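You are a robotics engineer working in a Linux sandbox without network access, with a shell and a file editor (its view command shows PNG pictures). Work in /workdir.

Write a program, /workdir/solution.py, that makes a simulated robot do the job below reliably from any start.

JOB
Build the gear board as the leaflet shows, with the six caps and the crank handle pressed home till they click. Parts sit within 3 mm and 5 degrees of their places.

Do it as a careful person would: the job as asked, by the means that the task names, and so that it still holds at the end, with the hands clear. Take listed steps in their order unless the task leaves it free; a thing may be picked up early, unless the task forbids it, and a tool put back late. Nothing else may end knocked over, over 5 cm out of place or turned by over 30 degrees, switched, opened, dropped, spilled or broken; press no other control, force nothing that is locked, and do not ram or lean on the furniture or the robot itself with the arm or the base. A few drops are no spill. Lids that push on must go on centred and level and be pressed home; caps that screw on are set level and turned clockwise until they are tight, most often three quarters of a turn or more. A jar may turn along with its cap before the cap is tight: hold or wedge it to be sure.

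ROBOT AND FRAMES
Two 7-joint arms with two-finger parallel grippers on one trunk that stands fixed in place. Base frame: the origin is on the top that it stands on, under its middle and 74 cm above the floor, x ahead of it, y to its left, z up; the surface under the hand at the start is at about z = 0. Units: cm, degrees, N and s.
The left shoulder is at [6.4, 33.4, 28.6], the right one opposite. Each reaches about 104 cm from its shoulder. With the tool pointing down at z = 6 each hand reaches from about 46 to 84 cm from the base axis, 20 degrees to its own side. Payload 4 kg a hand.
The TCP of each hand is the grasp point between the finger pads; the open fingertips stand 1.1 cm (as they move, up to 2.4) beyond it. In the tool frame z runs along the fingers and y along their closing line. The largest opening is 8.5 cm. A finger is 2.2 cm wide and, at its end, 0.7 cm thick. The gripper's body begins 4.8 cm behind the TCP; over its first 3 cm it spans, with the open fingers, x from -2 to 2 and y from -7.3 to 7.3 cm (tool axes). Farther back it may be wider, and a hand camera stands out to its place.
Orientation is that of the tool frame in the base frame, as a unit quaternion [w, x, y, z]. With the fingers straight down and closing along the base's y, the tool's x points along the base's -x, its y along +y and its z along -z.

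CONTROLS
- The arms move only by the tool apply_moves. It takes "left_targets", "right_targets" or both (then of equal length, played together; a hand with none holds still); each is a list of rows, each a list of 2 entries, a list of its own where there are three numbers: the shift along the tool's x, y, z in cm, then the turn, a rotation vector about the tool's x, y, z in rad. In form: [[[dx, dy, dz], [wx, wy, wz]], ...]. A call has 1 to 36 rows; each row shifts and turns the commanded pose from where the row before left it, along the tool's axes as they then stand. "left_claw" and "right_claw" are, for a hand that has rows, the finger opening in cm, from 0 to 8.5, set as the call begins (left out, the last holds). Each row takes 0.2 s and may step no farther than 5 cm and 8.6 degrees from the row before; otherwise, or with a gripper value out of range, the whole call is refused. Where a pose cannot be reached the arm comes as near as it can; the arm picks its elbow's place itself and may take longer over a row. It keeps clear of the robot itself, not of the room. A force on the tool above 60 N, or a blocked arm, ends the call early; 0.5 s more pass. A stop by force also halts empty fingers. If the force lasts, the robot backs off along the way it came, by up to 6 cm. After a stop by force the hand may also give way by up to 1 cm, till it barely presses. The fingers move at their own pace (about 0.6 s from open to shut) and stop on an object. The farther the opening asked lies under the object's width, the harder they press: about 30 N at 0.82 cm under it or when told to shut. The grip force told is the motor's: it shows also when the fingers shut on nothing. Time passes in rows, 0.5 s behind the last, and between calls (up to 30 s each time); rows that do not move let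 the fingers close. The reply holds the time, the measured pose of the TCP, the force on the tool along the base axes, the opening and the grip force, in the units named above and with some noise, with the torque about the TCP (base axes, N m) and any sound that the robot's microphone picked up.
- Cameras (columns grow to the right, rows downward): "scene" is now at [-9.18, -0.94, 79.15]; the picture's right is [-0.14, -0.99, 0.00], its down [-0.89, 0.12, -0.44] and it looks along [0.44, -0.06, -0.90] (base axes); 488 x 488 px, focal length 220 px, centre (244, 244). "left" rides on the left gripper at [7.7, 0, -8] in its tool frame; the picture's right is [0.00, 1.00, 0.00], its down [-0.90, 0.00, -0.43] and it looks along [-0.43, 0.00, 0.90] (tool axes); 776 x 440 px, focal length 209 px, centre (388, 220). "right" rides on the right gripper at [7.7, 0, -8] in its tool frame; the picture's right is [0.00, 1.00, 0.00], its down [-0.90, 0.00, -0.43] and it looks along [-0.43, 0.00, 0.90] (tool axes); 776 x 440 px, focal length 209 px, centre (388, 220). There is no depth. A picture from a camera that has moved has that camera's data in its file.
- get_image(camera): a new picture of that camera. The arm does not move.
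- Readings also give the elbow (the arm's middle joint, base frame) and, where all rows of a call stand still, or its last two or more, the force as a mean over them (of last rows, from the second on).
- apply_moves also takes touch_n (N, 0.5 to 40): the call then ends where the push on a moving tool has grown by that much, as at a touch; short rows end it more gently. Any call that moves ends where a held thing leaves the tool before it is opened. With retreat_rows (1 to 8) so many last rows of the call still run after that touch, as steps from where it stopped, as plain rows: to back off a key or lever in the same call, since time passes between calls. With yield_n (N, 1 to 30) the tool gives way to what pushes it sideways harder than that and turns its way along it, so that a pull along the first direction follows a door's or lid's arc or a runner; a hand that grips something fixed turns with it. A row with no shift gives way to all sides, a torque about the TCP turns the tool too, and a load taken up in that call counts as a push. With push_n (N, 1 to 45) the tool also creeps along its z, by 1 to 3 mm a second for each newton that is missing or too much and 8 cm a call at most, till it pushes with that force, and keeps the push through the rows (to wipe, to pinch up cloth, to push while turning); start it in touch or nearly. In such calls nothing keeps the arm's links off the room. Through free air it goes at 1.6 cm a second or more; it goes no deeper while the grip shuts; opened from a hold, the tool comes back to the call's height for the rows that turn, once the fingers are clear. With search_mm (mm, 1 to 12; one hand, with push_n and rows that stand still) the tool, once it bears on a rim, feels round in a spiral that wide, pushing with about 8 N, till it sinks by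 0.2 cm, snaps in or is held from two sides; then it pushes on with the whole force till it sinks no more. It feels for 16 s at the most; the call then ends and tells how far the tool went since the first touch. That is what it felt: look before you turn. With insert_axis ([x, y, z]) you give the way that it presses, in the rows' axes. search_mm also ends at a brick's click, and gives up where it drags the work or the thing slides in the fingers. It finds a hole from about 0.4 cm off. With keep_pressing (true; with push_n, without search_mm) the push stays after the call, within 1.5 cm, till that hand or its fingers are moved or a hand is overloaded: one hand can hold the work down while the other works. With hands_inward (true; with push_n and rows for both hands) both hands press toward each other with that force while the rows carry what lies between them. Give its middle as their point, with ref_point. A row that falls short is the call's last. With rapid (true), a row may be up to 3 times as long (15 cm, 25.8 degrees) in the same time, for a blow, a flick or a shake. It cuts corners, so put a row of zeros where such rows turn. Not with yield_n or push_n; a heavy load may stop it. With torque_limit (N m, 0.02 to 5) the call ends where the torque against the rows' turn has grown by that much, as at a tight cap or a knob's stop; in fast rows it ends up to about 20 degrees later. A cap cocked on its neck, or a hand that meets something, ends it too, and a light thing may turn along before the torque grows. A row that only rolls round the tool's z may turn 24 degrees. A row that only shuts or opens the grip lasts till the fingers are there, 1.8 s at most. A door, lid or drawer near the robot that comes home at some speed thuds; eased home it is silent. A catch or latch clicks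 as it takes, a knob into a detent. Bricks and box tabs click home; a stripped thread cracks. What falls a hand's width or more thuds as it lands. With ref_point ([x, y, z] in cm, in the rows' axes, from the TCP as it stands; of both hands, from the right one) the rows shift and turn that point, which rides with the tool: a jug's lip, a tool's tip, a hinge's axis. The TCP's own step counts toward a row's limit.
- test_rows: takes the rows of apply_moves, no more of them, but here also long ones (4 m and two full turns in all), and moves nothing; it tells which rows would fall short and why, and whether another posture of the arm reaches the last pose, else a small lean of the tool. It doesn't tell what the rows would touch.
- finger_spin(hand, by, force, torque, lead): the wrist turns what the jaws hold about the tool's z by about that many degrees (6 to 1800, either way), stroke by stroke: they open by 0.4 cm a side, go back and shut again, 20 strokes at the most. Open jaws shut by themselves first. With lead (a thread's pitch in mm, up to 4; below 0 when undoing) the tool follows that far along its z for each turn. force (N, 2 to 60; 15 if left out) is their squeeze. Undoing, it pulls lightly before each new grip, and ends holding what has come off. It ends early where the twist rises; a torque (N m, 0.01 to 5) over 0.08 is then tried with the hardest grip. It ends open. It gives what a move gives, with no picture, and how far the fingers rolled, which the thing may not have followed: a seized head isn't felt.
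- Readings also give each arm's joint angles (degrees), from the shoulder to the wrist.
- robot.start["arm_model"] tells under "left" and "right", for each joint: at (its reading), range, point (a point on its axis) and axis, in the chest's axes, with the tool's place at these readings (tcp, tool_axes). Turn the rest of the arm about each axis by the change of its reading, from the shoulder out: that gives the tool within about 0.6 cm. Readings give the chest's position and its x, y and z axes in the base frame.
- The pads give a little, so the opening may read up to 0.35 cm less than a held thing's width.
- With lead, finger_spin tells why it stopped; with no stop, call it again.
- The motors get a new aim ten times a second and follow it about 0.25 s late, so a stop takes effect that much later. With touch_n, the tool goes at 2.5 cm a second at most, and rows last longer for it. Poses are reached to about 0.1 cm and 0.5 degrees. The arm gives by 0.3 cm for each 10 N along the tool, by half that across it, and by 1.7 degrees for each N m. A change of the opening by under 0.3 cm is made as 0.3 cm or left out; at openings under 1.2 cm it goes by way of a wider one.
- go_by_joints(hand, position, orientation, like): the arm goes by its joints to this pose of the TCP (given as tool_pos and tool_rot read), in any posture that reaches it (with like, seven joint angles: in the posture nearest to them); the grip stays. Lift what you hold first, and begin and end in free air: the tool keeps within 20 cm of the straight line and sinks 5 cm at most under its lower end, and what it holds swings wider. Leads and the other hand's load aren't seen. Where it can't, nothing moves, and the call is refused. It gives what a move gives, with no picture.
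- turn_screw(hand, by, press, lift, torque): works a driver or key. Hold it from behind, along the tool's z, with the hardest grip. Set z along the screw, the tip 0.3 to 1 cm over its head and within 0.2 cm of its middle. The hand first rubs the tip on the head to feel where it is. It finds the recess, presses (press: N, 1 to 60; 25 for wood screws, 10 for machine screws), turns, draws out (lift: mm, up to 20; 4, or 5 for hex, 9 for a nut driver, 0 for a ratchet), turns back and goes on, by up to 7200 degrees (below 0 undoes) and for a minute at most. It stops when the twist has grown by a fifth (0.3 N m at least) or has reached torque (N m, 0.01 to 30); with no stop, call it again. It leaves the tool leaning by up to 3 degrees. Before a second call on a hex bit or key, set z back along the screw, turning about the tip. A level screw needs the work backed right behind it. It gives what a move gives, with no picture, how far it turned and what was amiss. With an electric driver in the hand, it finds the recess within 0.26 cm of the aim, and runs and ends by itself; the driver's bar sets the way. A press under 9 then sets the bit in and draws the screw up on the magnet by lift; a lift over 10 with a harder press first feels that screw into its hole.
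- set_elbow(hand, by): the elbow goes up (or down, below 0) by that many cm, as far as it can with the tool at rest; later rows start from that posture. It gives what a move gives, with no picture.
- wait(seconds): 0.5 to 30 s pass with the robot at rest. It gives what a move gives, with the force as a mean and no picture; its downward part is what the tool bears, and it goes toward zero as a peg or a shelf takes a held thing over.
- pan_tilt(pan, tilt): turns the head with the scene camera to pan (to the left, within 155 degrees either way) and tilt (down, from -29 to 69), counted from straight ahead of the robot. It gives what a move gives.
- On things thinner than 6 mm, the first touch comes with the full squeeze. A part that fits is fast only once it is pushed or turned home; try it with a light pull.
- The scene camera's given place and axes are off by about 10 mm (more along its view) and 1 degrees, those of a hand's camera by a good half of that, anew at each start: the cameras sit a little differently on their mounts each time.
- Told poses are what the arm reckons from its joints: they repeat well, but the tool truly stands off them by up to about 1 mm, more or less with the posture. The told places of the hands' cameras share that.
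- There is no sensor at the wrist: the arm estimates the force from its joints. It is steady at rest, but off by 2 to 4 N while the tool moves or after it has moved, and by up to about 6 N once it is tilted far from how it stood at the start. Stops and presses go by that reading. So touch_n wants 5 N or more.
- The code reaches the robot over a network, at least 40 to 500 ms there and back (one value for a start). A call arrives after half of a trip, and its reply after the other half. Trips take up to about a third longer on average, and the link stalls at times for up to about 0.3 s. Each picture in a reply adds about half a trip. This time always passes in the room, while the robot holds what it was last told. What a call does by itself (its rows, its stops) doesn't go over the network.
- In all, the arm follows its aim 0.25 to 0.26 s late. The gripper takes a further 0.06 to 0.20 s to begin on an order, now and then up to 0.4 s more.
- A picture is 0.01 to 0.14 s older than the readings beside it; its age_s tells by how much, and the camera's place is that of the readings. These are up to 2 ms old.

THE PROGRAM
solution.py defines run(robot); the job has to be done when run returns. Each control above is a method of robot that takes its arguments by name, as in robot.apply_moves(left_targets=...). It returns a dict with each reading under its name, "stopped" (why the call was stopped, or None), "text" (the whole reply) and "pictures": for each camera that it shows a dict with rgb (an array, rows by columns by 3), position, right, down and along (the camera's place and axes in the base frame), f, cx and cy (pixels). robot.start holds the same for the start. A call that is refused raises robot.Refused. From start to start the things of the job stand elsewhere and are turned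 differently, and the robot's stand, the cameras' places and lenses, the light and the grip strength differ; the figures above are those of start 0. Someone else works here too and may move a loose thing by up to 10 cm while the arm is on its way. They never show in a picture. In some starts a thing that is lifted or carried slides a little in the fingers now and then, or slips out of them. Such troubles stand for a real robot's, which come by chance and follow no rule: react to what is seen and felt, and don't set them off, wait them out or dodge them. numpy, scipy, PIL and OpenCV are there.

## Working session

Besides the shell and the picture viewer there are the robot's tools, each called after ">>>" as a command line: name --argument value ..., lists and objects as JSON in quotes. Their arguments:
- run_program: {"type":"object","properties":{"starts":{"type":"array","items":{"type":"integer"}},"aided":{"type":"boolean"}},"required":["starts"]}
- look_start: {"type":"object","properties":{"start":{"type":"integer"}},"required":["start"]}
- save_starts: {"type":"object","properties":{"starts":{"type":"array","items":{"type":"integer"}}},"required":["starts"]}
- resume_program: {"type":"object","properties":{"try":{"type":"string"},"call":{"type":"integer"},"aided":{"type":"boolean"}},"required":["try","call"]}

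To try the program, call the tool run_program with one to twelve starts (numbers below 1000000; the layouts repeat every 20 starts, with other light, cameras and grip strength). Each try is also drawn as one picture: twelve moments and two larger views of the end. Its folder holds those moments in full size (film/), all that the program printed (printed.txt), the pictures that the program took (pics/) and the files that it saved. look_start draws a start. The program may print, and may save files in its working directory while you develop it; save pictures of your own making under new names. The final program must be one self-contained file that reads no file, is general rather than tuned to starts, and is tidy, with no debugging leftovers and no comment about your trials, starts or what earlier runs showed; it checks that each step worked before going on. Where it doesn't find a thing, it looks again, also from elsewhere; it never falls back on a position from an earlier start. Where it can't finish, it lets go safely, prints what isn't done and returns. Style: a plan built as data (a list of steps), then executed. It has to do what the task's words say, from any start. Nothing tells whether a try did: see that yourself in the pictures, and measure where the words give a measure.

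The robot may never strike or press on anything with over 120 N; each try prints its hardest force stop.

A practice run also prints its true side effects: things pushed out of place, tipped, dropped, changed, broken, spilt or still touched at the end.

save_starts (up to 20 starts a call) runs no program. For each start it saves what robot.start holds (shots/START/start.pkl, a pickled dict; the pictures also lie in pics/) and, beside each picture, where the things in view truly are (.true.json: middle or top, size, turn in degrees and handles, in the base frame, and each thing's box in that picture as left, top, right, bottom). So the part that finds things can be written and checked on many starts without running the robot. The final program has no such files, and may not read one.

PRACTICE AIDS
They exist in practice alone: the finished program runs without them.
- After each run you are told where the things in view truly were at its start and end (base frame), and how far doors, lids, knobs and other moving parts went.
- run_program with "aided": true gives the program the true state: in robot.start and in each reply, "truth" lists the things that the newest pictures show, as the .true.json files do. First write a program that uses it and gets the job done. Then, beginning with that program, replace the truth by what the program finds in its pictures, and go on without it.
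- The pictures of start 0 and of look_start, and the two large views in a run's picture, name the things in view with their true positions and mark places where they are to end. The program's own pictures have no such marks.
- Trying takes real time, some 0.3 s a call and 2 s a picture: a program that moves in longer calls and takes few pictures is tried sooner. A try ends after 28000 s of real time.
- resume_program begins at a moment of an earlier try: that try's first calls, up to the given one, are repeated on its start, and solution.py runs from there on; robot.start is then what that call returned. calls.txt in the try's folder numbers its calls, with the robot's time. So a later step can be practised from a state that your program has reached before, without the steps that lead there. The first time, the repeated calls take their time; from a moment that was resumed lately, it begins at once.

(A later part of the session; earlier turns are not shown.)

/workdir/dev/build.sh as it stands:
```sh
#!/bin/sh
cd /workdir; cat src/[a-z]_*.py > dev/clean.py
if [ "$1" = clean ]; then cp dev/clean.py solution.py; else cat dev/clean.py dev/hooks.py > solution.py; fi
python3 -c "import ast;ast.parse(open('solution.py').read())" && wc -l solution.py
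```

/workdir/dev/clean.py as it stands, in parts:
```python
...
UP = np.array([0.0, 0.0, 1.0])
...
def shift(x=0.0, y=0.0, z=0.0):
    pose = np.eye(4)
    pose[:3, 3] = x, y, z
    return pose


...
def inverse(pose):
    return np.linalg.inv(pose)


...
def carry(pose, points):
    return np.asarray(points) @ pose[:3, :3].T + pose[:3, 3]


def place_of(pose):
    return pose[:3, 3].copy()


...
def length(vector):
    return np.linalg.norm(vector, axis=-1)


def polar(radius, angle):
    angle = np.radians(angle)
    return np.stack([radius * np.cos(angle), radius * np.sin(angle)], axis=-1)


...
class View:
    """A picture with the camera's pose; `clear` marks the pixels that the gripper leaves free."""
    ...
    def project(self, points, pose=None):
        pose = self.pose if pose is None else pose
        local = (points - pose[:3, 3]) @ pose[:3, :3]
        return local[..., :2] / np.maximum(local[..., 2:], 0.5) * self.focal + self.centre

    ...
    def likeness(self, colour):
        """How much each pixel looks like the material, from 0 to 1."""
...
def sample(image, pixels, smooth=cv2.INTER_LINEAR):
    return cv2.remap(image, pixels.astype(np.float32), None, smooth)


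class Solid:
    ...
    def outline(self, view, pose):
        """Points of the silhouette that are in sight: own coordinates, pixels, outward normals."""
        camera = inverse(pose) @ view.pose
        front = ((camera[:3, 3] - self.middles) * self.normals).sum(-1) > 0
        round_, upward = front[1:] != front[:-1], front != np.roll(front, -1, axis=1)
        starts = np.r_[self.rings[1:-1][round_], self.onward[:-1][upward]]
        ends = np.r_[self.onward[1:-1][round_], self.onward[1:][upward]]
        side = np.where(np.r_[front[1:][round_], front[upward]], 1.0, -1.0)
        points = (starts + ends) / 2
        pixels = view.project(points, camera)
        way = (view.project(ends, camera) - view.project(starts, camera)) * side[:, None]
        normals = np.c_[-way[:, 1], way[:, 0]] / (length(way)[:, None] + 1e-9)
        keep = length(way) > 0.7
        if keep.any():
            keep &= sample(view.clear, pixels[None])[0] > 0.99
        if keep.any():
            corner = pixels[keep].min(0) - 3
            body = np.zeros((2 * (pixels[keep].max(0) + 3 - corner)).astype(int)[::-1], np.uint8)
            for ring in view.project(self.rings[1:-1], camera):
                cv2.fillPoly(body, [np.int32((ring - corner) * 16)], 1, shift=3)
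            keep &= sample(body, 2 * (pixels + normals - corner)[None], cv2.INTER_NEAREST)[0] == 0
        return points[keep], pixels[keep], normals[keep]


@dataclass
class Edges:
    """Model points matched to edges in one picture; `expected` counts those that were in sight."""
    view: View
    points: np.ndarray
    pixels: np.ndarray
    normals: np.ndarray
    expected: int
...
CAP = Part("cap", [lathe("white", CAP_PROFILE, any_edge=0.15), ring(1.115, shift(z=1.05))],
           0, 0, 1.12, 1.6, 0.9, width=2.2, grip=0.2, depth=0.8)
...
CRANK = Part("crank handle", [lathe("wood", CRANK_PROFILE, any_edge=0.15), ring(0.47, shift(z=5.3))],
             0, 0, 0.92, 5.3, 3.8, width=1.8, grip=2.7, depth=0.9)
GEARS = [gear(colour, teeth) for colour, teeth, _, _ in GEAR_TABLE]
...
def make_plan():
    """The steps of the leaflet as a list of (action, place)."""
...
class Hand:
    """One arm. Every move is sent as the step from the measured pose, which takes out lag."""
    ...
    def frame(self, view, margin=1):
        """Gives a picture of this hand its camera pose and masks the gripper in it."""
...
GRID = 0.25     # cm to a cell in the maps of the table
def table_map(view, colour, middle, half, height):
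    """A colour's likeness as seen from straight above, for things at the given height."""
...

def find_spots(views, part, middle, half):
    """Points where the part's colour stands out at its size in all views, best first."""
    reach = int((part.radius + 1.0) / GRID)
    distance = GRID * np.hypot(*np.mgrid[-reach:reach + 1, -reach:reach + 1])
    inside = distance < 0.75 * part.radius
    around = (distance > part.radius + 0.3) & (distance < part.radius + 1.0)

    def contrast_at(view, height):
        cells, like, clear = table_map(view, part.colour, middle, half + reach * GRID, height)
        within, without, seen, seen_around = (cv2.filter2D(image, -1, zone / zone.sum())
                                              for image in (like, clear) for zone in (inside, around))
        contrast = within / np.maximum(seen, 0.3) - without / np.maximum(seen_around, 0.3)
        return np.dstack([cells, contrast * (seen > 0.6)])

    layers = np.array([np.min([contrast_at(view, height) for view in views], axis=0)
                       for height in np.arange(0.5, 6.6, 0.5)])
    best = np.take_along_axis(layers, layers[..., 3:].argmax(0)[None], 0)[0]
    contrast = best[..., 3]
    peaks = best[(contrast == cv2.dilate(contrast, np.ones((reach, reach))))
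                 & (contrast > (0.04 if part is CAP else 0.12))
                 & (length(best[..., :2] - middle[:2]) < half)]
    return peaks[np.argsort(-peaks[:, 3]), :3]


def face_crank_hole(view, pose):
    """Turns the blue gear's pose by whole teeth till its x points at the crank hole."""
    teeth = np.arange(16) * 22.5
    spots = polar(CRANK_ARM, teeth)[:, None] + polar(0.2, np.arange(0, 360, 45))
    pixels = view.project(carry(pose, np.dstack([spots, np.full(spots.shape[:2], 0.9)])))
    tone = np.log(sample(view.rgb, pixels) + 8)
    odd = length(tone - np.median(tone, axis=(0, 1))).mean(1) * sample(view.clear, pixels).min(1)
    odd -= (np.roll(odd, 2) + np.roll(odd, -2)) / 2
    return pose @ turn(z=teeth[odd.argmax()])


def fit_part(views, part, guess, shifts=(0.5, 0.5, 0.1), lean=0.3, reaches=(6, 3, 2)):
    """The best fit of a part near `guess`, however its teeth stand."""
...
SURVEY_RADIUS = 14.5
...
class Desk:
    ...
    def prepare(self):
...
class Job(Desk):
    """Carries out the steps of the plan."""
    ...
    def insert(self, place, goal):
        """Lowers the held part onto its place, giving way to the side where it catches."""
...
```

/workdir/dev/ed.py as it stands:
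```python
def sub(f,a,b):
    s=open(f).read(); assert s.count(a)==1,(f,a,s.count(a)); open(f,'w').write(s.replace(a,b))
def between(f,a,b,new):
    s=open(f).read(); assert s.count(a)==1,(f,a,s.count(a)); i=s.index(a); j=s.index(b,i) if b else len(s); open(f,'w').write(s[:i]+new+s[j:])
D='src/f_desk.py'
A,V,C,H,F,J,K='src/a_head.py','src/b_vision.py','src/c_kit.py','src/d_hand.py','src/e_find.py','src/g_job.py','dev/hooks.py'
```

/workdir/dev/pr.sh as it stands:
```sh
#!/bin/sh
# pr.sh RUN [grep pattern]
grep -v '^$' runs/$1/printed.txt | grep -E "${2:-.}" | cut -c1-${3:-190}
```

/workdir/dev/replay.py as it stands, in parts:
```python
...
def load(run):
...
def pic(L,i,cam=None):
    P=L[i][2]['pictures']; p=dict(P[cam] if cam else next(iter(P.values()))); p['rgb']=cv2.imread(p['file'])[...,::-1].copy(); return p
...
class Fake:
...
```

```bash
cd /workdir && dev/pr.sh 012_start0 'TOOK|^[a-zA-Z]|UNTW|survey|examine|!.*reach' 170 | head -60; echo;  dev/pr.sh 012_start1 'TOOK|^[a-zA-Z]|UNTW|survey|examine|!.*reach' 170 | head -60
```

```text
[35 76] survey [ 31.08 -40.88] ['gre 39,-34,0.4,0', 'pur 26,-34,0.4,0', 'cap 24,-42,0.4,0', 'cap 24,-47,0.4,0', 'cap 29,-42,0.4,0', 'cap 29,-47,0.4,0', 'cap 35,-48,0.4,0'
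[40 84] survey [30.9  21.12] ['gre 39,-34,0.4,0', 'pur 26,-34,0.4,0', 'cap 24,-42,0.4,0', 'cap 24,-47,0.4,0', 'cap 29,-42,0.4,0', 'cap 29,-47,0.4,0', 'cap 35,-48,0.4,0', 
[47 99] TOOK blue gear left 0.9 [37. 19. 97. 20.] -> [28. -0. 23. 20.] 2.52 err [-0.07 -0.04  0.  ] -0.2 tilt 0
[67 138] TOOK yellow gear left 0.7 [36. 30. 60. 20.] -> [32. -4. 25. 20.] 2.47 err [-0.02 -0.02  0.  ] 0.7 tilt 0
[90 182] TOOK green gear right 0.5 [ 39. -34.  45.  15.] -> [30. -8. 39. 15.] 2.52 err [ 0.01 -0.01  0.  ] -0.1 tilt 0
[111 223] TOOK red gear left 0.9 [25. 16. 44. 15.] -> [ 33. -13. 162.  15.] 2.52 err [-0.08 -0.04  0.  ] -0.3 tilt 0
[132 270] TOOK purple gear right 1.2 [ 26. -34.  45.  20.] -> [ 30. -16. 337.  20.] 2.52 err [-0.09 -0.03  0.  ] -0.2 tilt 0
[156 333] TOOK orange gear left 0.9 [24. 28. 50. 25.] -> [ 28. -20. 111.  25.] 2.47 err [-0.06 -0.08  0.  ] -0.4 tilt 0
[190 398] TOOK cap right 0.5 [ 30. -42.  44.  15.] -> [28.  0. 40. 15.] 2.16 err [-0.04  0.03  0.  ] 0.0 tilt 0
[216 446] TOOK cap right 0.5 [ 24. -41.  49.  20.] -> [32. -4. 36. 20.] 2.16 err [-0.04  0.06  0.  ] 0.0 tilt 0
[250 504] TOOK cap right 0.3 [ 35. -42.  40.  15.] -> [30. -8. 39. 15.] 2.16 err [ 0.06 -0.01  0.  ] 0.0 tilt 0
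[276 551] TOOK cap right 0.2 [ 30. -47.  43.  15.] -> [ 33. -13.  36.  15.] 2.21 err [0.02 0.02 0.  ] 0.0 tilt 0
[301 596] TOOK cap right 0.1 [ 24. -47.  39.  15.] -> [ 29. -15.  36.  15.] 2.21 err [ 0.03 -0.05  0.  ] 0.0 tilt 0
[330 660] TOOK cap right 0.4 [ 35. -47.  38.  15.] -> [ 28. -20.  42.  15.] 2.21 err [ 0.03 -0.01  0.  ] 0.0 tilt 0
[355 702] TOOK crank handle right 0.8 [ 41. -47.  35.  15.] -> [ 25.   0. 290.  15.] 1.79 err [-0.04  0.1  -0.05] 0.0 tilt 0
inspect blue gear: the blue gear does not mesh
[416 821] survey [ 31.08 -40.88] []
[421 828] survey [30.9  21.12] []
[431 841] examine yellow gear [32.21 -4.38  0.5 ] None
[431 841] survey [29.96  0.12] []
[436 856] survey [ 30.02 -19.88] []
[440 862] survey [39.96  0.15] ['yel 32,-4,2.4,0']
inspect yellow gear: the yellow gear is no longer where it was
inspect yellow gear: the yellow gear does not sit well in the fingers
[474 916] examine yellow gear [32.11 -4.39  0.5 ] None
[474 916] survey [32.36 -4.14] []
inspect yellow gear: the yellow gear does not sit well in the fingers
[499 952] examine yellow gear [32.1  -4.39  0.5 ] None
[499 952] survey [32.35 -4.14] []
inspect yellow gear: the yellow gear does not sit well in the fingers
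The gear board is built.

[35 80] survey [ 27.52 -51.48] ['gre 36,-45,0.4,0', 'pur 23,-45,0.0,0', 'cap 21,-53,0.4,0', 'cap 21,-58,0.4,0', 'cap 32,-58,0.4,0', 'cap 26,-53,0.4,0', 'cap 26,-58,0.4,0'
[41 98] survey [27.43 10.52] ['gre 36,-45,0.4,0', 'pur 23,-45,0.0,0', 'cap 21,-53,0.4,0', 'cap 21,-58,0.4,0', 'cap 32,-58,0.4,0', 'cap 26,-53,0.4,0', 'cap 26,-58,0.4,0', 
[50 124] TOOK blue gear left 0.9 [ 35.   5. 109.  15.] -> [ 24. -11.  33.  15.] 2.52 err [ 0.06 -0.05  0.  ] -0.0 tilt 0
[70 164] TOOK yellow gear left 0.7 [36. 16. 32. 20.] -> [ 29. -15.  35.  20.] 2.52 err [ 0.   -0.01  0.  ] -0.1 tilt 0
[91 213] TOOK green gear right 0.2 [ 36. -45.  51.  15.] -> [ 26. -19.  35.  15.] 2.48 err [0.02 0.05 0.  ] 0.1 tilt 0
[113 261] TOOK red gear right 0.9 [ 23.   4. 256.  20.] -> [ 30. -23.  81.  20.] 2.52 err [-0.   -0.09  0.  ] 0.1 tilt 0
[134 306] TOOK purple gear right 0.2 [ 23. -45.  39.  15.] -> [ 26. -26.  34.  15.] 2.52 err [ 0.12 -0.08 -0.4 ] 0.2 tilt 0
[156 355] TOOK orange gear right 1.0 [ 24.  15. 254.  19.] -> [ 24. -31.  37.  19.] 2.52 err [ 0.18 -0.14 -0.4 ] 0.2 tilt 0
[178 403] TOOK cap right 0.5 [ 27. -53.  43.  15.] -> [ 24. -10.  33.  15.] 2.21 err [ 0.02 -0.07  0.  ] 0.0 tilt 0
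[206 471] TOOK cap right 0.4 [ 32. -53.  36.  15.] -> [ 29. -14.  33.  15.] 2.21 err [ 0.04 -0.08  0.  ] 0.0 tilt 0
[233 532] TOOK cap right 0.5 [ 21. -53.  52.  15.] -> [ 26. -19.  38.  15.] 2.21 err [ 0.03 -0.08  0.  ] 0.0 tilt 0
[258 578] TOOK cap right 0.2 [ 27. -58.  39.  15.] -> [ 30. -23.  38.  15.] 2.18 err [ 0.05 -0.07  0.  ] 0.0 tilt 0
[283 625] TOOK cap right 0.3 [ 32. -58.  44.  20.] -> [ 26. -26.  40.  20.] 2.21 err [-0.07  0.04  0.  ] 0.0 tilt 0
[309 673] TOOK cap right 0.4 [ 21. -59.  35.  25.] -> [ 25. -31.  41.  25.] 2.18 err [ 0.02 -0.09  0.  ] 0.0 tilt 0
[338 722] examine crank handle [ 37.52 -57.98   1.5 ] ('crank handle', array([ 37.54, -58.07,   0.6 ]), array([0., 0., 1.]), 'err [ 0.04 -0.07 -0.05] 0.0 tilt 0')
[338 722] survey [ 27.52 -51.48] ['cra 38,-58,0.6,0']
[345 734] TOOK crank handle right 0.7 [ 38. -58.  38.  15.] -> [ 22. -10. 295.  15.] 1.77 err [ 0.06 -0.08 -0.05] 0.0 tilt 0
inspect blue gear: the blue gear does not mesh
inspect yellow gear: the yellow gear does not sit well in the fingers
inspect yellow gear: the yellow gear does not sit well in the fingers
[447 924] survey [ 27.52 -51.48] []
[453 940] survey [27.43 10.52] []
[457 946] survey [ 26.46 -10.48] ['yel 29,-15,2.4,0']
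inspect yellow gear: the yellow gear is no longer where it was
The gear board is built.
```

View /workdir/runs/012_start1/film.png

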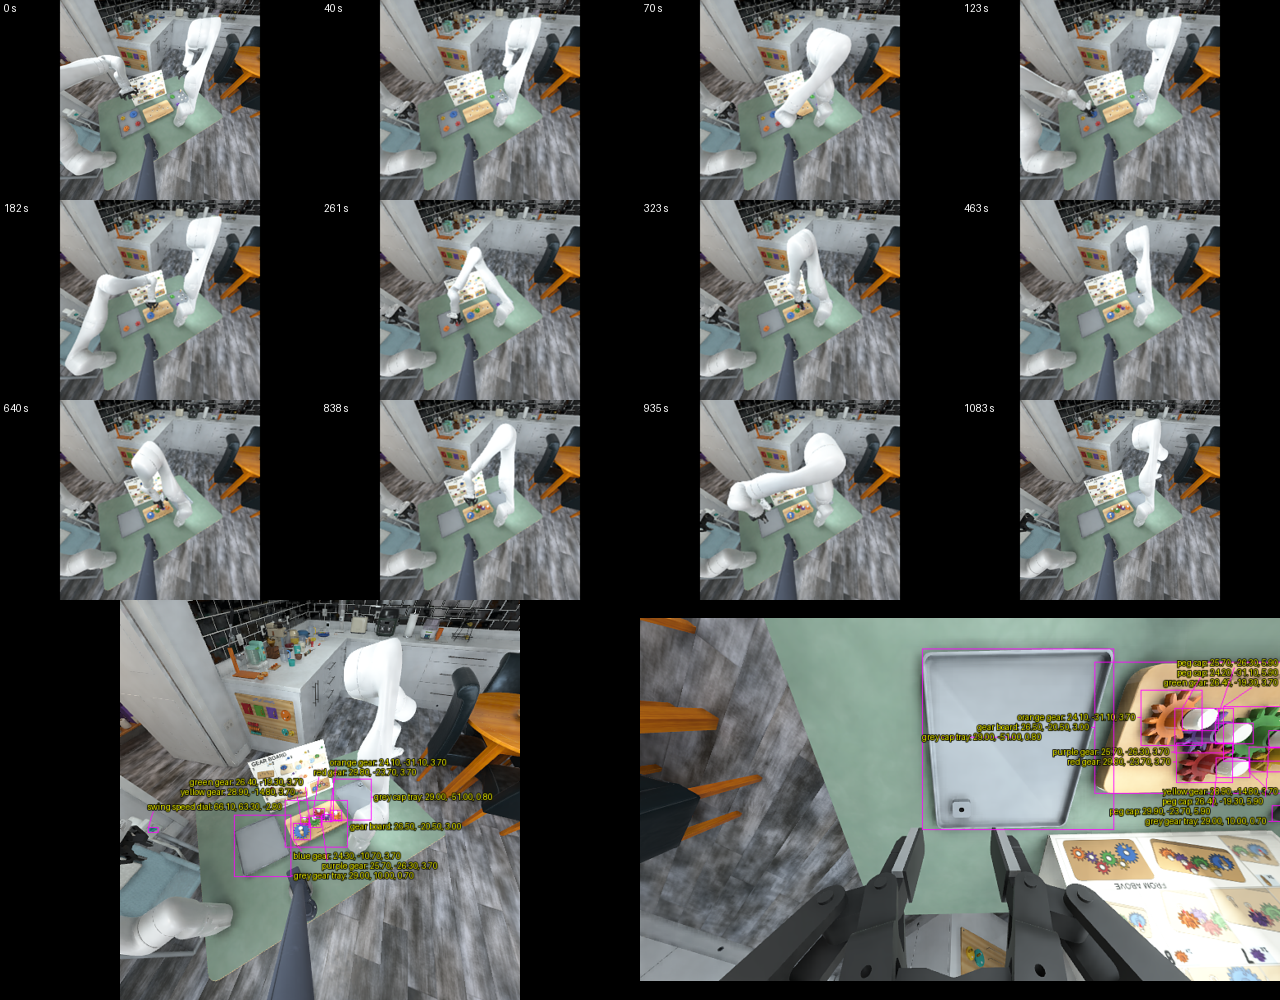

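```bash
cd /workdir && cat dev/replay.py dev/mont.py; ls runs/012_start5/pics | head -40; dev/pr.sh 012_start1 '.' 200 | sed -n '/TOOK crank/,$p' | head -60
```

```text
"""Offline replay of a logged run: feeds logged replies (with pictures) to the current code."""
import pickle,glob,json,cv2,numpy as np
def load(run):
    L=pickle.load(open(f'/workdir/runs/{run}/log.pkl','rb'))
    files=sorted(f for f in glob.glob(f'/workdir/runs/{run}/pics/*.png') if not f.split('/')[-1].startswith('000_'))
    files.sort(key=lambda f:int(f.split('/')[-1].split('_')[0]))
    k=0
    for i,(n,kw,r) in enumerate(L):
        for cam,p in r.get('pictures',{}).items():
            if i==0: p['file']=f'/workdir/runs/{run}/pics/000_{cam}.png'
            elif n=='get_image': p['file']=files[k]; k+=1
    return L
def pic(L,i,cam=None):
    P=L[i][2]['pictures']; p=dict(P[cam] if cam else next(iter(P.values()))); p['rgb']=cv2.imread(p['file'])[...,::-1].copy(); return p
class End(Exception): pass
class Fake:
    class Refused(Exception): pass
    def __init__(s,L,stop):
        s.L,s.i,s.stop=L,0,stop; s.start=s.rep(0)
    def rep(s,i):
        r=dict(s.L[i][2]); r['pictures']={c:pic(s.L,i,c) for c,p in r['pictures'].items() if 'file' in p}; return r
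    def __getattr__(s,n):
        def call(**kw):
            s.i+=1
            if s.i>s.stop: raise End()
            assert s.L[s.i][0]==n,(s.i,n); return s.rep(s.i)
        return call
def draw(view,fits,box=None,z=5):
    im=np.clip(view.rgb,0,255).astype(np.uint8)
    if box is None:
        px=np.vstack([f.edges[0].pixels for f in fits]); c=px.mean(0).astype(int); box=(max(0,c[0]-35),max(0,c[1]-35)); box+=(box[0]+70,box[1]+70)
    im=cv2.resize(im[box[1]:box[3],box[0]:box[2]],None,fx=z,fy=z,interpolation=cv2.INTER_CUBIC)
    for f in fits:
        e=f.edges[0]; m=view.project(e.points@f.pose[:3,:3].T+f.pose[:3,3])
        for p,col in ((e.pixels,(255,0,0)),(m,(0,255,255))):
            for q in p: cv2.circle(im,tuple(np.int32((q-box[:2]+.5)*z)),1,col,-1)
    return im
import sys,pickle,numpy as np,cv2
d=sys.argv[1]; names=sys.argv[2].split(','); box=eval(sys.argv[3]) if len(sys.argv)>3 else (0,0,776,440); z=float(sys.argv[4]) if len(sys.argv)>4 else 1; nc=int(sys.argv[5]) if len(sys.argv)>5 else 3
ims=[]
for n in names:
    im=cv2.imread(f'{d}/{n}')[...,::-1] if n.endswith('png') else pickle.load(open(f'{d}/{n}.pkl','rb'))['rgb']
    im=cv2.resize(np.ascontiguousarray(im[box[1]:box[3],box[0]:box[2]]),None,fx=z,fy=z,interpolation=cv2.INTER_CUBIC); cv2.putText(im,n,(4,16),0,.6,(255,0,255),2); ims.append(im)
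while len(ims)%nc: ims.append(ims[0]*0)
cv2.imwrite('dev/a.png',np.vstack([np.hstack(ims[i:i+nc]) for i in range(0,len(ims),nc)])[...,::-1])
000_left.json
000_left.png
000_right.json
000_right.png
000_scene.json
000_scene.png
001_scene.json
001_scene.png
006_left.json
006_left.png
008_left.json
008_left.png
011_left.json
011_left.png
013_left.json
013_left.png
016_left.json
016_left.png
018_left.json
018_left.png
021_left.json
021_left.png
026_right.json
026_right.png
028_right.json
028_right.png
031_right.json
031_right.png
033_right.json
033_right.png
036_right.json
036_right.png
039_right.json
039_right.png
042_right.json
042_right.png
045_right.json
045_right.png
047_right.json
047_right.png
[345 734] TOOK crank handle right 0.7 [ 38. -58.  38.  15.] -> [ 22. -10. 295.  15.] 1.77 err [ 0.06 -0.08 -0.05] 0.0 tilt 0
[351 754]   aim held [ 0.08 -0.01 -0.05] rot [ 0.1 -0.   0. ] m 0.76 board m 0.89 n 99 d [0.04 0.02] z 2.34 err [-0.03 -0.02  0.04] 0.0 tilt 0
[356 761]   insert [0.02,0.04,1.21] 5[-0.01,0.03,0.83] 8[-0.03,0.05,0.79]
[358 763]   aim held [ 0.06 -0.   -0.07] rot [0. 0. 0.] m 0.81 board m 0.90 n 112 d [-0.02 -0.02] z 2.37 err [-0.01  0.07  0.12] 0.0 tilt 0
[363 770]   insert [-0.03,0.,,1.22] 5[-0.03,0.05,0.81] 8[-0.03,0.05,0.81]
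[365 771]   aim held [ 0.    0.   -0.03] rot [-0.  -0.4 -0. ] m 0.84 board m 0.91 n 114 d [-0.   -0.01] z 2.38 err [-0.06  0.02  0.13] 0.0 tilt 0
[369 778]   insert [-0.07,0.01,1.2,] 5[-0.,,0.05,0.23]
[373 783]   placed crank handle [0.06 0.05 0.16] 0.0 err [-0.01  0.02  0.  ] 0.0 tilt 0 False
[379 805]    ! ['heard: snap']
[381 807]   press right 16:7.97/6 28:7.90/5 True
[383 809]   placed blue gear [ 0.05  0.01 -0.01] 21.6 err [ 0.06  0.01 -0.02] 22.6 tilt 0 False
[395 836]   placed blue gear [-0.    0.06  0.  ] -22.4 err [ 0.01  0.02 -0.01] 0.6 tilt 0 False
inspect blue gear: the blue gear does not mesh
[399 841]   placed blue gear [0.   0.05 0.01] -22.4 err [-0.01  0.05 -0.  ] 0.6 tilt 0 False
[401 843]   placed blue gear [0.   0.06 0.01] -22.3 err [-0.01  0.03  0.  ] 0.7 tilt 0 False
[412 860]   placed blue gear [ 0.02 -0.02  0.02] -0.3 err [-0.02 -0.04  0.01] -0.3 tilt 0 False
[414 862]   placed yellow gear [0.1  0.   0.21] 8.2 err [-0.    0.01  0.2 ] 0.6 tilt 0 False
inspect yellow gear: the yellow gear does not sit well in the fingers
[426 891]   placed yellow gear [ 0.02 -0.    0.07] 8.3 err [0.04 0.02 0.06] -0.3 tilt 0 False
[428 893]   placed yellow gear [0.03 0.04 0.22] 8.1 err [0.08 0.05 0.21] -0.5 tilt 0 False
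inspect yellow gear: the yellow gear does not sit well in the fingers
[439 911]   placed yellow gear [ 0.03  0.05 -0.02] 9.7 err [-0.01  0.07 -0.03] 0.1 tilt 0 False
[441 914]   placed yellow gear None False
[443 916]   placed yellow gear None False
[447 924] survey [ 27.52 -51.48] []
[453 940] survey [27.43 10.52] []
[457 946] survey [ 26.46 -10.48] ['yel 29,-15,2.4,0']
inspect yellow gear: the yellow gear is no longer where it was
[467 962]   placed yellow gear [0.02 0.08 0.17] 9.2 err [-0.07  0.12  0.16] -0.4 tilt 0 False
[469 964]   placed yellow gear [0.04 0.05 0.07] 9.8 err [0.01 0.09 0.06] 0.2 tilt 0 False
[480 980]   placed yellow gear [0.02 0.06 0.08] -0.0 err [ 0.08 -0.    0.07] 0.4 tilt 0 False
[482 983]   placed green gear [-0.05 -0.    0.07] -2.0 err [0.03 0.02 0.06] -0.1 tilt 0 False
[493 998]   placed green gear [-0.   -0.05  0.02] 0.2 err [ 0.06 -0.02  0.01] 0.0 tilt 0 False
[495 1001]   placed red gear [ 0.04 -0.02  0.09] 4.5 err [ 0.05 -0.04  0.08] 0.2 tilt 0 False
[506 1018]   placed red gear [-0.04 -0.02  0.09] -0.4 err [ 0.08 -0.01  0.08] 0.2 tilt 0 False
[508 1020]   placed purple gear [-0.05  0.01  0.11] -3.9 err [ 0.01 -0.06  0.1 ] 0.6 tilt 0 False
[519 1036]   placed purple gear [-0.02 -0.04  0.1 ] 0.3 err [ 0.05 -0.    0.09] -0.2 tilt 0 False
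[521 1038]   placed orange gear [ 0.01 -0.08  0.04] 3.7 err [0.14 0.01 0.03] 0.3 tilt 0 False
[532 1054]   placed orange gear [0.01 0.01 0.05] 0.2 err [ 0.13 -0.01  0.04] -0.3 tilt 0 False
[534 1058]   placed cap of the blue gear [0.   0.03 0.03] 0.0 err [0.01 0.03 0.03] 0.0 tilt 0 True
[536 1060]   placed cap of the yellow gear [-0.    0.03  0.11] 0.0 err [0.07 0.03 0.11] 0.0 tilt 0 True
[538 1062]   placed cap of the green gear [0.01 0.02 0.07] 0.0 err [0.07 0.04 0.07] 0.0 tilt 0 True
[540 1064]   placed cap of the red gear [0.02 0.03 0.14] 0.0 err [0.01 0.03 0.14] 0.0 tilt 0 True
[542 1066]   placed cap of the purple gear [0.01 0.01 0.08] 0.0 err [0.09 0.06 0.08] 0.0 tilt 0 True
[544 1068]   placed cap of the orange gear [0.01 0.01 0.06] 0.0 err [ 0.03 -0.02  0.06] 0.0 tilt 0 True
[546 1072]   placed crank handle [0.   0.02 0.16] 0.0 err [0.09 0.09 0.1 ] 0.0 tilt 0 True
The gear board is built.
[549 1082] cpu 27
```

```bash
cd /workdir && cat > dev/t4.py <<'E'
import sys; sys.path.insert(0,'dev')
from replay import *
run=sys.argv[1]; L=load(run); idx=[int(a) for a in sys.argv[2].split(',')]
box=eval(sys.argv[3]) if len(sys.argv)>3 else (0,0,776,440); z=float(sys.argv[4]) if len(sys.argv)>4 else 1; nc=int(sys.argv[5]) if len(sys.argv)>5 else 2
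ims=[]
for i in idx:
    while L[i][0]!='get_image': i-=1
    im=pic(L,i)['rgb'][box[1]:box[3],box[0]:box[2]]; im=cv2.resize(np.ascontiguousarray(im),None,fx=z,fy=z,interpolation=cv2.INTER_CUBIC); cv2.putText(im,str(i),(4,16),0,.6,(255,0,255),2); ims.append(im)
while len(ims)%nc: ims.append(ims[0]*0)
cv2.imwrite('dev/a.png',np.vstack([np.hstack(ims[i:i+nc]) for i in range(0,len(ims),nc)])[...,::-1])
E
python3 dev/t4.py 012_start5 33,35 '(238,150,538,400)' 2.2
```

```text
(no output)
```

View /workdir/dev/a.png

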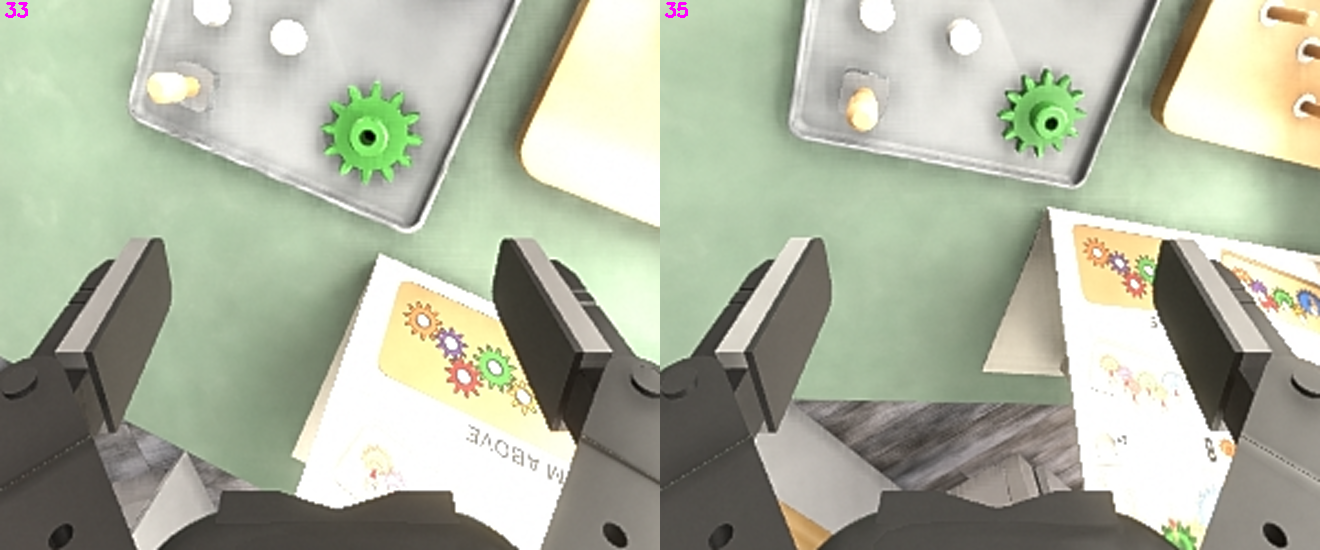

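```bash
cd /workdir && cat > dev/t5.py <<'E'
import sys; sys.path.insert(0,'dev')
from replay import *
import clean as S
from clean import *
np.set_printoptions(precision=2,suppress=True,linewidth=200)
L=load(sys.argv[1]); R=Fake(L,int(sys.argv[2])); job=Job(R,make_plan())
o=S.find_spots
def fs(views,part,*a):
    p=o(views,part,*a); S.V=views
    if not part.teeth: print(part.name,p[:12].tolist())
    return p
S.find_spots=fs
o2=S.fit_part
def fp(views,part,g,*a,**k):
    f=o2(views,part,g,*a,**k); print(' ',part.name,g[:3,3],f.pose[:3,3],round(f.match,2),f.support); return f
S.fit_part=fp
try: job.prepare()
except End: pass
cv2.imwrite('dev/a.png',np.hstack([cv2.resize(v.likeness('white')[50:330,238:538]*255,None,fx=2,fy=2) for v in S.V]))
E
python3 dev/t5.py 012_start5 35
```

```text
  green gear [ 36.22 -37.91  -0.1 ] [ 36.02 -38.02   0.41] 0.9 205
  purple gear [ 22.97 -37.66  -0.1 ] [ 23.03 -37.84   0.34] 0.82 141
cap [[33.723956954901716, -34.656807726175934, 0.5], [38.973956954901716, -39.156807726175934, 4.5], [31.973956954901716, -37.906807726175934, 0.5], [36.473956954901716, -34.156807726175934, 0.5], [23.473956954901716, -34.656807726175934, 1.0], [33.973956954901716, -41.406807726175934, 0.5], [24.723956954901716, -34.656807726175934, 6.0], [37.973956954901716, -41.906807726175934, 1.0], [31.973956954901716, -51.156807726175934, 1.5], [35.723956954901716, -42.156807726175934, 1.0], [36.973956954901716, -50.156807726175934, 5.5], [21.973956954901716, -38.156807726175934, 6.5]]
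  cap [ 33.72 -34.66  -0.4 ] [ 33.95 -34.49  -0.05] 0.46 33
  cap [ 38.97 -39.16   3.6 ] [ 39.09 -39.35   3.82] 0.42 30
  cap [ 31.97 -37.91  -0.4 ] [ 31.92 -38.01  -0.2 ] 0.3 19
  cap [ 36.47 -34.16  -0.4 ] [ 36.2  -33.89  -0.  ] 0.5 36
  cap [ 23.47 -34.66   0.1 ] [ 23.7  -34.61   0.37] 0.36 26
  cap [ 33.97 -41.41  -0.4 ] [ 33.91 -41.69  -0.1 ] 0.25 16
  cap [ 24.72 -34.66   5.1 ] [ 24.78 -34.56   5.28] 0.36 27
  cap [ 37.97 -41.91   0.1 ] [ 38.12 -41.84   0.41] 0.27 17
  cap [ 31.97 -51.16   0.6 ] [ 31.98 -51.25   0.57] 1.0 72
  cap [ 35.72 -42.16   0.1 ] [ 35.95 -42.24  -0.1 ] 0.22 14
crank handle [[37.723956954901716, -51.156807726175934, 0.5]]
  crank handle [ 37.72 -51.16  -3.3 ] [ 37.32 -51.1   -1.95] 0.43 45[ WARN:0@5.010] global loadsave.cpp:1063 imwrite_ Unsupported depth image for selected encoder is fallbacked to CV_8U.
```

View /workdir/dev/a.png

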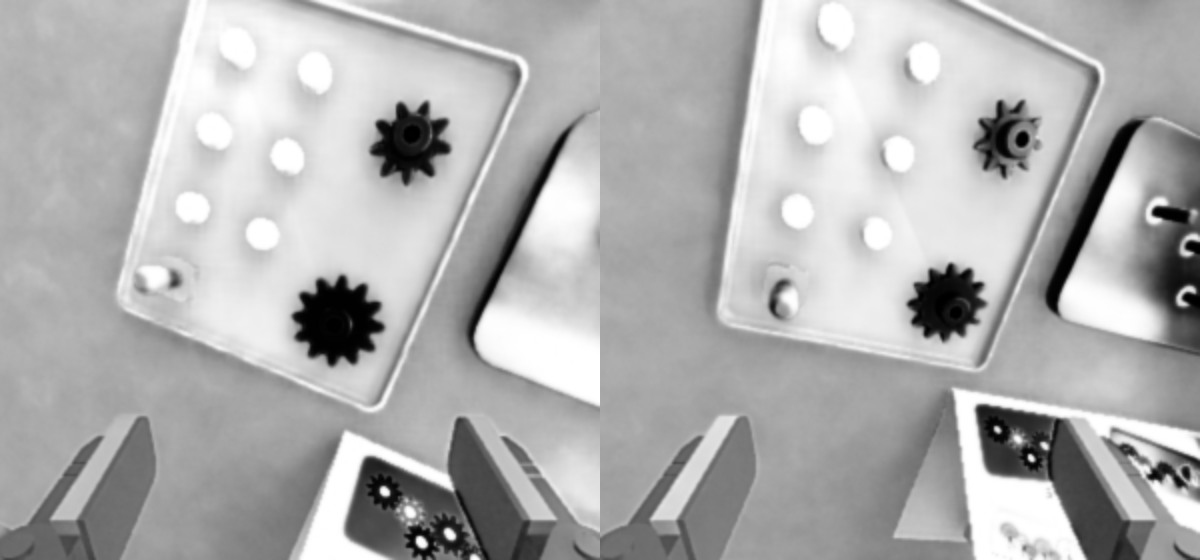

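```bash
cd /workdir && python3 - <<'E'
import sys; sys.path.insert(0,'dev')
from replay import *
np.set_printoptions(precision=2,suppress=True,linewidth=200)
L=load('012_start2')
for i in range(279,292):
    n,kw,r=L[i]; print(i,n,{k:v for k,v in kw.items() if 'targ' not in k},r.get('left_tool_pos'),r.get('left_width'),r.get('left_ft_force'),r.get('stopped'))
    if r.get('truth'): print('   ',[t['centre'] for t in r['truth'] if t['name']=='peg cap' and t['centre'][2]<3])
L=load('012_start5')
print(L[0][2]['arm_model']['right']['range'])
for i in range(353,360):
    n,kw,r=L[i]; print(i,n,r.get('right_tool_pos'),r.get('right_joint angles'))
E
python3 dev/t4.py 012_start2 282,286 '(238,100,538,400)' 2
```

```text
279 apply_moves {} [37.96, -17.81, 11.67] 4.55 [-1.8, 1.8, 0.4] None
    [[24.3, -26.5, 1.2], [35.5, -26.5, 1.2]]
280 get_image {'camera': 'left'} None None None None
    [[24.3, -26.5, 1.2], [35.5, -26.5, 1.2]]
281 apply_moves {'left_claw': 4.2} [35.6, -26.2, 11.65] 4.23 [-0.8, 0.0, -0.1] None
    [[24.3, -26.5, 1.2], [35.5, -26.5, 1.2]]
282 apply_moves {'touch_n': 10} [35.63, -26.24, 5.62] 4.23 [-1.7, 0.2, 2.9] None
    [[24.3, -26.5, 1.2], [35.5, -26.5, 1.2]]
283 get_image {'camera': 'left'} None None None None
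    [[24.3, -26.5, 1.2], [35.5, -26.5, 1.2]]
284 apply_moves {'touch_n': 8} [35.65, -26.32, 3.92] 4.23 [-3.7, 0.3, 5.5] None
    [[24.3, -26.5, 1.2], [35.5, -26.5, 1.2]]
285 apply_moves {'left_claw': 0} [35.8, -26.53, 4.46] 0.0 [-4.1, 2.0, 10.9] None
    [[24.3, -26.6, 1.2], [35.7, -26.8, 1.2]]
286 apply_moves {} [35.77, -26.58, 4.47] 0.0 [-4.4, 1.7, 12.3] None
    [[24.3, -26.6, 1.2], [35.7, -26.8, 1.2]]
287 apply_moves {'left_claw': 4.5} [35.79, -26.57, 4.47] 4.55 [-4.1, 0.6, 0.3] None
    [[24.3, -26.6, 1.2], [35.7, -26.8, 1.2]]
288 apply_moves {} [35.6, -26.38, 10.79] 4.55 [-0.2, 0.2, -0.5] None
    [[24.3, -26.6, 1.2], [35.7, -26.8, 1.2]]
289 apply_moves {} [35.64, -26.4, 11.61] 4.55 [-1.6, 0.6, 0.8] None
    [[24.3, -26.6, 1.2], [35.7, -26.8, 1.2]]
290 apply_moves {} [29.39, 14.01, 11.65] 4.55 [-1.9, 0.2, -1.3] None
    [[24.3, -26.6, 1.2], [35.7, -26.8, 1.2]]
291 get_image {'camera': 'left'} None None None None
    [[24.3, -26.6, 1.2], [35.7, -26.8, 1.2]]
[[-175.0, 175.0], [-126.0, 126.0], [-175.0, 175.0], [2.0, 145.0], [-175.0, 175.0], [-117.0, 117.0], [-175.0, 175.0]]
353 get_image None None
354 apply_moves [-5.5, -26.27, 13.19] [152.6, 17.3, 26.7, 137.6, -15.8, 54.8, -111.0]
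355 get_image None None
356 apply_moves [-7.95, -30.58, 11.59] [176.5, 22.8, -3.9, 133.6, 7.1, 52.8, -174.5]
357 get_image None None
358 apply_moves [-7.9, -30.51, 11.73] [176.4, 22.2, -4.4, 133.8, 7.5, 52.8, -174.5]
359 apply_moves [-7.88, -30.52, 11.72] [176.4, 22.2, -4.3, 133.8, 7.5, 52.8, -174.5]
```

View /workdir/dev/a.png

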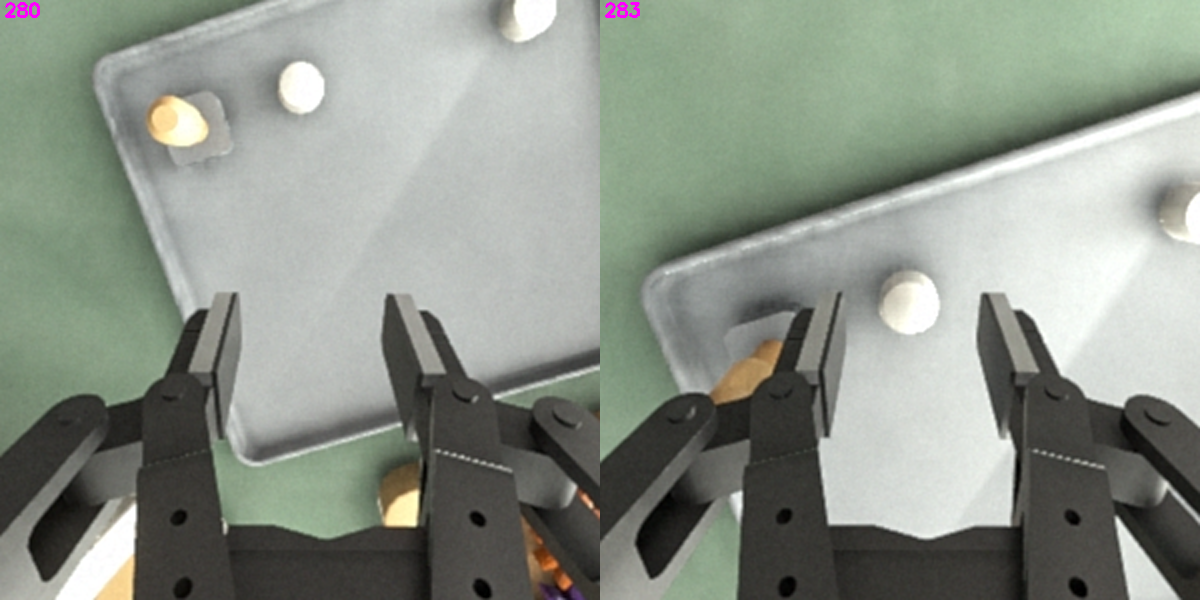

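```bash
cd /workdir && dev/pr.sh 012_start2 'survey' 330 | head -3; cat > dev/snap.py <<'E'
import sys; sys.path.insert(0,'dev')
from replay import *
import clean as S, io, contextlib
for run in sys.argv[1:]:
    L=load(run); R=Fake(L,len(L)-1); out=[]; J={}
    o=S.Hand.look
    def look(h):
        v=o(h); j=J['j']; f=sys._getframe(1); names=[]
        while f: names.append(f.f_code.co_name); f=f.f_back
        out.append(dict(i=R.i,hand=h.name,tool=v.tool,opening=v.opening,mount=h.mount,table=h.table,board=j.board,layout=j.layout,why=names[:3],filled=[p.filled for p in j.places])); return v
    S.Hand.look=look; oi=S.Job.__init__
    def init(s,*a): J['j']=s; oi(s,*a)
    S.Job.__init__=init
    try:
        with contextlib.redirect_stdout(io.StringIO()): S.run(R)
    except (End,AssertionError) as e: print('ended',repr(e))
    S.Hand.look=o; S.Job.__init__=oi
    pickle.dump(out,open(f'runs/{run}/looks.pkl','wb')); print(run,len(out),R.i,len(L))
E
python3 dev/snap.py 012_start0 012_start1 & python3 dev/snap.py 012_start2 012_start5; wait
```

```text
[37 89] survey [ 30.97 -19.72] ['gre 39,-13,0.4,0', 'pur 27,-13,0.4,0', 'cap 35,-21,0.7,0', 'cap 35,-27,0.8,0', 'cap 24,-21,0.4,0', 'cap 30,-21,0.4,0', 'cap 24,-27,0.4,0', 'cap 30,-27,0.4,0']
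[42 99] survey [31.1  42.28] ['gre 39,-13,0.4,0', 'pur 27,-13,0.4,0', 'cap 35,-21,0.7,0', 'cap 35,-27,0.8,0', 'cap 24,-21,0.4,0', 'cap 30,-21,0.4,0', 'cap 24,-27,0.4,0', 'cap 30,-27,0.4,0', 'blu 37,37,0.4,0', 'yel 37,48,0.4,0', 'red 25,35,0.4,0', 'ora 25,47,0.4,0']
012_start2 73 355 356
012_start5 144 426 427
012_start0 165 588 589
012_start1 145 549 550
```

```bash
cd /workdir && cp -r src /tmp/src_012 && python3 - <<'E'
import sys; sys.path.insert(0,'dev')
from ed import *
between(F,'def find_spots(','def face_crank_hole','''def find_spots(views, part, middle, half):
    """Points where the part's colour stands out at its size in all views, best first."""
    around = np.int32(polar((part.radius + 0.7) / GRID, np.arange(0, 360, 45)).round())
    size = int((part.radius + 1.0) / GRID)

    def contrast_at(view, height):
        cells, like, clear = table_map(view, part.colour, middle, half + size * GRID, height)
        within, seen, without, seen_around = (cv2.GaussianBlur(image, (0, 0), blur / GRID)
                                              for blur in (0.35 * part.radius, 0.25)
                                              for image in (like, clear))
        without /= np.maximum(seen_around, 0.3)
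        without = np.sort([np.roll(without, step, (0, 1)) for step in around], axis=0)[-3]
        return np.dstack([cells, (within / np.maximum(seen, 0.3) - without) * (seen > 0.6)])

    layers = np.array([np.min([contrast_at(view, height) for view in views], axis=0)
                       for height in np.arange(0.5, 6.6, 0.5)])
    best = np.take_along_axis(layers, layers[..., 3:].argmax(0)[None], 0)[0]
    contrast = best[..., 3]
    peaks = best[(contrast == cv2.dilate(contrast, np.ones((size, size))))
                 & (contrast > (0.12 if part.teeth else 0.04))
                 & (length(best[..., :2] - middle[:2]) < half)]
    return peaks[np.argsort(-peaks[:, 3]), :3]


''')
sub(V,'''        return points[keep], pixels[keep], normals[keep]
''','''        return points[keep], pixels[keep], normals[keep]

    def colouring(self, view, pose):
        """How much the faces in sight look like the body's material, from 0 to 1."""
        camera = inverse(pose) @ view.pose
        pixels = view.project(self.middles, camera)
        areas = np.maximum(((camera[:3, 3] - self.middles) * self.normals).sum(-1), 0)
        areas *= sample(view.clear, pixels)
        return (sample(view.likeness(self.colour), pixels) * areas).sum() / (areas.sum() + 1e-9)
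''')
E
dev/build.sh; cat > dev/looks.py <<'E'
import sys; sys.path.insert(0,'dev')
from replay import *
from clean import *
np.set_printoptions(precision=2,suppress=True,linewidth=200)
def looks(run):
    L=load(run); K=pickle.load(open(f'runs/{run}/looks.pkl','rb'))
    return L,K
def view(L,k):
    v=View(pic(L,k['i'])); v.tool,v.opening=k['tool'],k['opening']; h=Hand.__new__(Hand); h.mount=k['mount']; return h.frame(v)
def truth(L,i):
    T={}
    for j in range(i,max(-1,i-8),-1):
        if L[j][2].get('truth'): return L[j][2]['truth']
    return []
E
cat > dev/t6.py <<'E'
from looks import *
for run in sys.argv[1:]:
    L,K=looks(run); S=[k for k in K if 'survey' in k['why']][:2]; vs=[view(L,k) for k in S]; spot=carry(S[0]['layout'],[1,-31,0])
    T=[t for t in L[0][2]['truth']+truth(L,S[0]['i'])]
    for part in (CAP,CRANK,GEARS[2]):
        n='peg cap' if part is CAP else part.name; C=np.array([t['centre'] for t in T if t['name']==n]); o=[]
        for p in find_spots(vs,part,spot,SURVEY_RADIUS)[:9]:
            g=p-part.waist*UP; g[2]=max(g[2],.4)
            f=fit_part(vs,part,shift(*g),[.5]*3,reaches=(4,3,2)); e=length((C-place_of(f.pose))[:,:2]).min()
            o.append(f"{'OK' if e<.4 else 'no'} z{p[2]:.1f}>{f.pose[2,3]:.1f} m{f.match:.2f} c{min(part.model[0].colouring(v,f.pose) for v in vs):.2f}")
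        print(run,part.name,' | '.join(o))
E
python3 dev/t6.py 012_start0 012_start1 012_start2 012_start5
```

```text
1408 solution.py
012_start0 cap OK z0.5>0.4 m0.88 c0.88 | OK z1.5>0.5 m0.87 c0.89 | OK z1.0>0.5 m0.81 c0.90 | OK z0.5>0.5 m0.89 c0.88 | OK z0.5>0.5 m0.96 c0.86 | OK z1.5>0.5 m0.81 c0.93 | no z5.5>4.4 m0.40 c0.51 | no z1.0>0.1 m0.15 c0.61 | no z6.5>4.8 m0.48 c0.51
012_start0 crank handle OK z5.5>0.6 m0.89 c0.70 | no z2.0>-0.7 m0.23 c0.13 | no z1.5>-1.6 m0.58 c0.16 | no z1.5>0.4 m0.17 c0.13 | no z1.5>0.2 m0.54 c0.11 | no z2.0>-1.5 m0.54 c0.18 | no z1.5>0.1 m0.54 c0.10
012_start0 green gear OK z0.5>0.3 m0.83 c0.93 | no z6.5>5.9 m0.00 c0.20
012_start1 cap OK z1.5>0.4 m0.95 c0.90 | OK z1.0>0.4 m0.94 c0.87 | OK z0.5>0.4 m0.93 c0.89 | OK z0.5>0.3 m0.83 c0.88 | OK z0.5>0.4 m0.97 c0.90 | OK z0.5>0.3 m0.94 c0.87 | no z1.0>-0.1 m0.25 c0.66 | no z0.5>0.2 m0.34 c0.59 | no z0.5>0.4 m0.28 c0.64
012_start1 crank handle OK z2.5>0.5 m0.96 c0.83 | no z1.5>-0.8 m0.26 c0.20 | no z2.5>0.1 m0.49 c0.18 | no z1.5>-0.9 m0.59 c0.20 | no z2.0>0.5 m0.41 c0.18 | no z2.5>-1.7 m0.67 c0.20 | no z2.0>0.6 m0.29 c0.18
012_start1 green gear OK z0.5>0.3 m0.87 c0.85
012_start2 cap OK z0.5>0.6 m0.92 c0.86 | OK z0.5>0.8 m0.89 c0.85 | OK z1.5>0.6 m0.89 c0.85 | OK z0.5>0.8 m0.96 c0.86 | OK z1.0>0.7 m0.91 c0.86 | OK z0.5>0.7 m0.94 c0.86 | no z1.0>0.2 m0.48 c0.60 | no z1.0>0.2 m0.46 c0.56 | no z1.0>0.4 m0.53 c0.55
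012_start2 crank handle no z5.5>0.7 m0.49 c0.65 | no z1.0>-0.6 m0.61 c0.23 | no z0.5>0.7 m0.50 c0.24 | no z1.0>-0.2 m0.27 c0.24 | no z1.0>1.0 m0.32 c0.23 | no z0.5>-0.3 m0.34 c0.22 | no z1.5>1.4 m0.27 c0.23
012_start2 green gear OK z0.5>0.7 m0.74 c0.96 | no z1.5>0.9 m0.01 c0.20
012_start5 cap OK z0.5>0.6 m1.00 c0.98 | OK z1.0>0.5 m0.94 c0.95 | no z1.5>-0.0 m0.39 c0.77 | no z5.5>4.4 m0.47 c0.71 | OK z0.5>0.6 m0.92 c0.97 | no z6.0>5.2 m0.39 c0.80 | OK z1.0>0.5 m0.97 c0.93 | no z1.0>0.5 m0.44 c0.77 | no z1.0>0.3 m0.43 c0.85
012_start5 crank handle OK z1.0>0.7 m0.97 c0.55 | no z6.0>2.9 m0.19 c0.29 | no z0.5>-0.5 m0.31 c0.26 | no z0.5>0.6 m0.11 c0.26 | no z0.5>1.1 m0.12 c0.25 | no z2.5>0.5 m0.19 c0.26
012_start5 green gear OK z0.5>0.4 m0.89 c0.94
```

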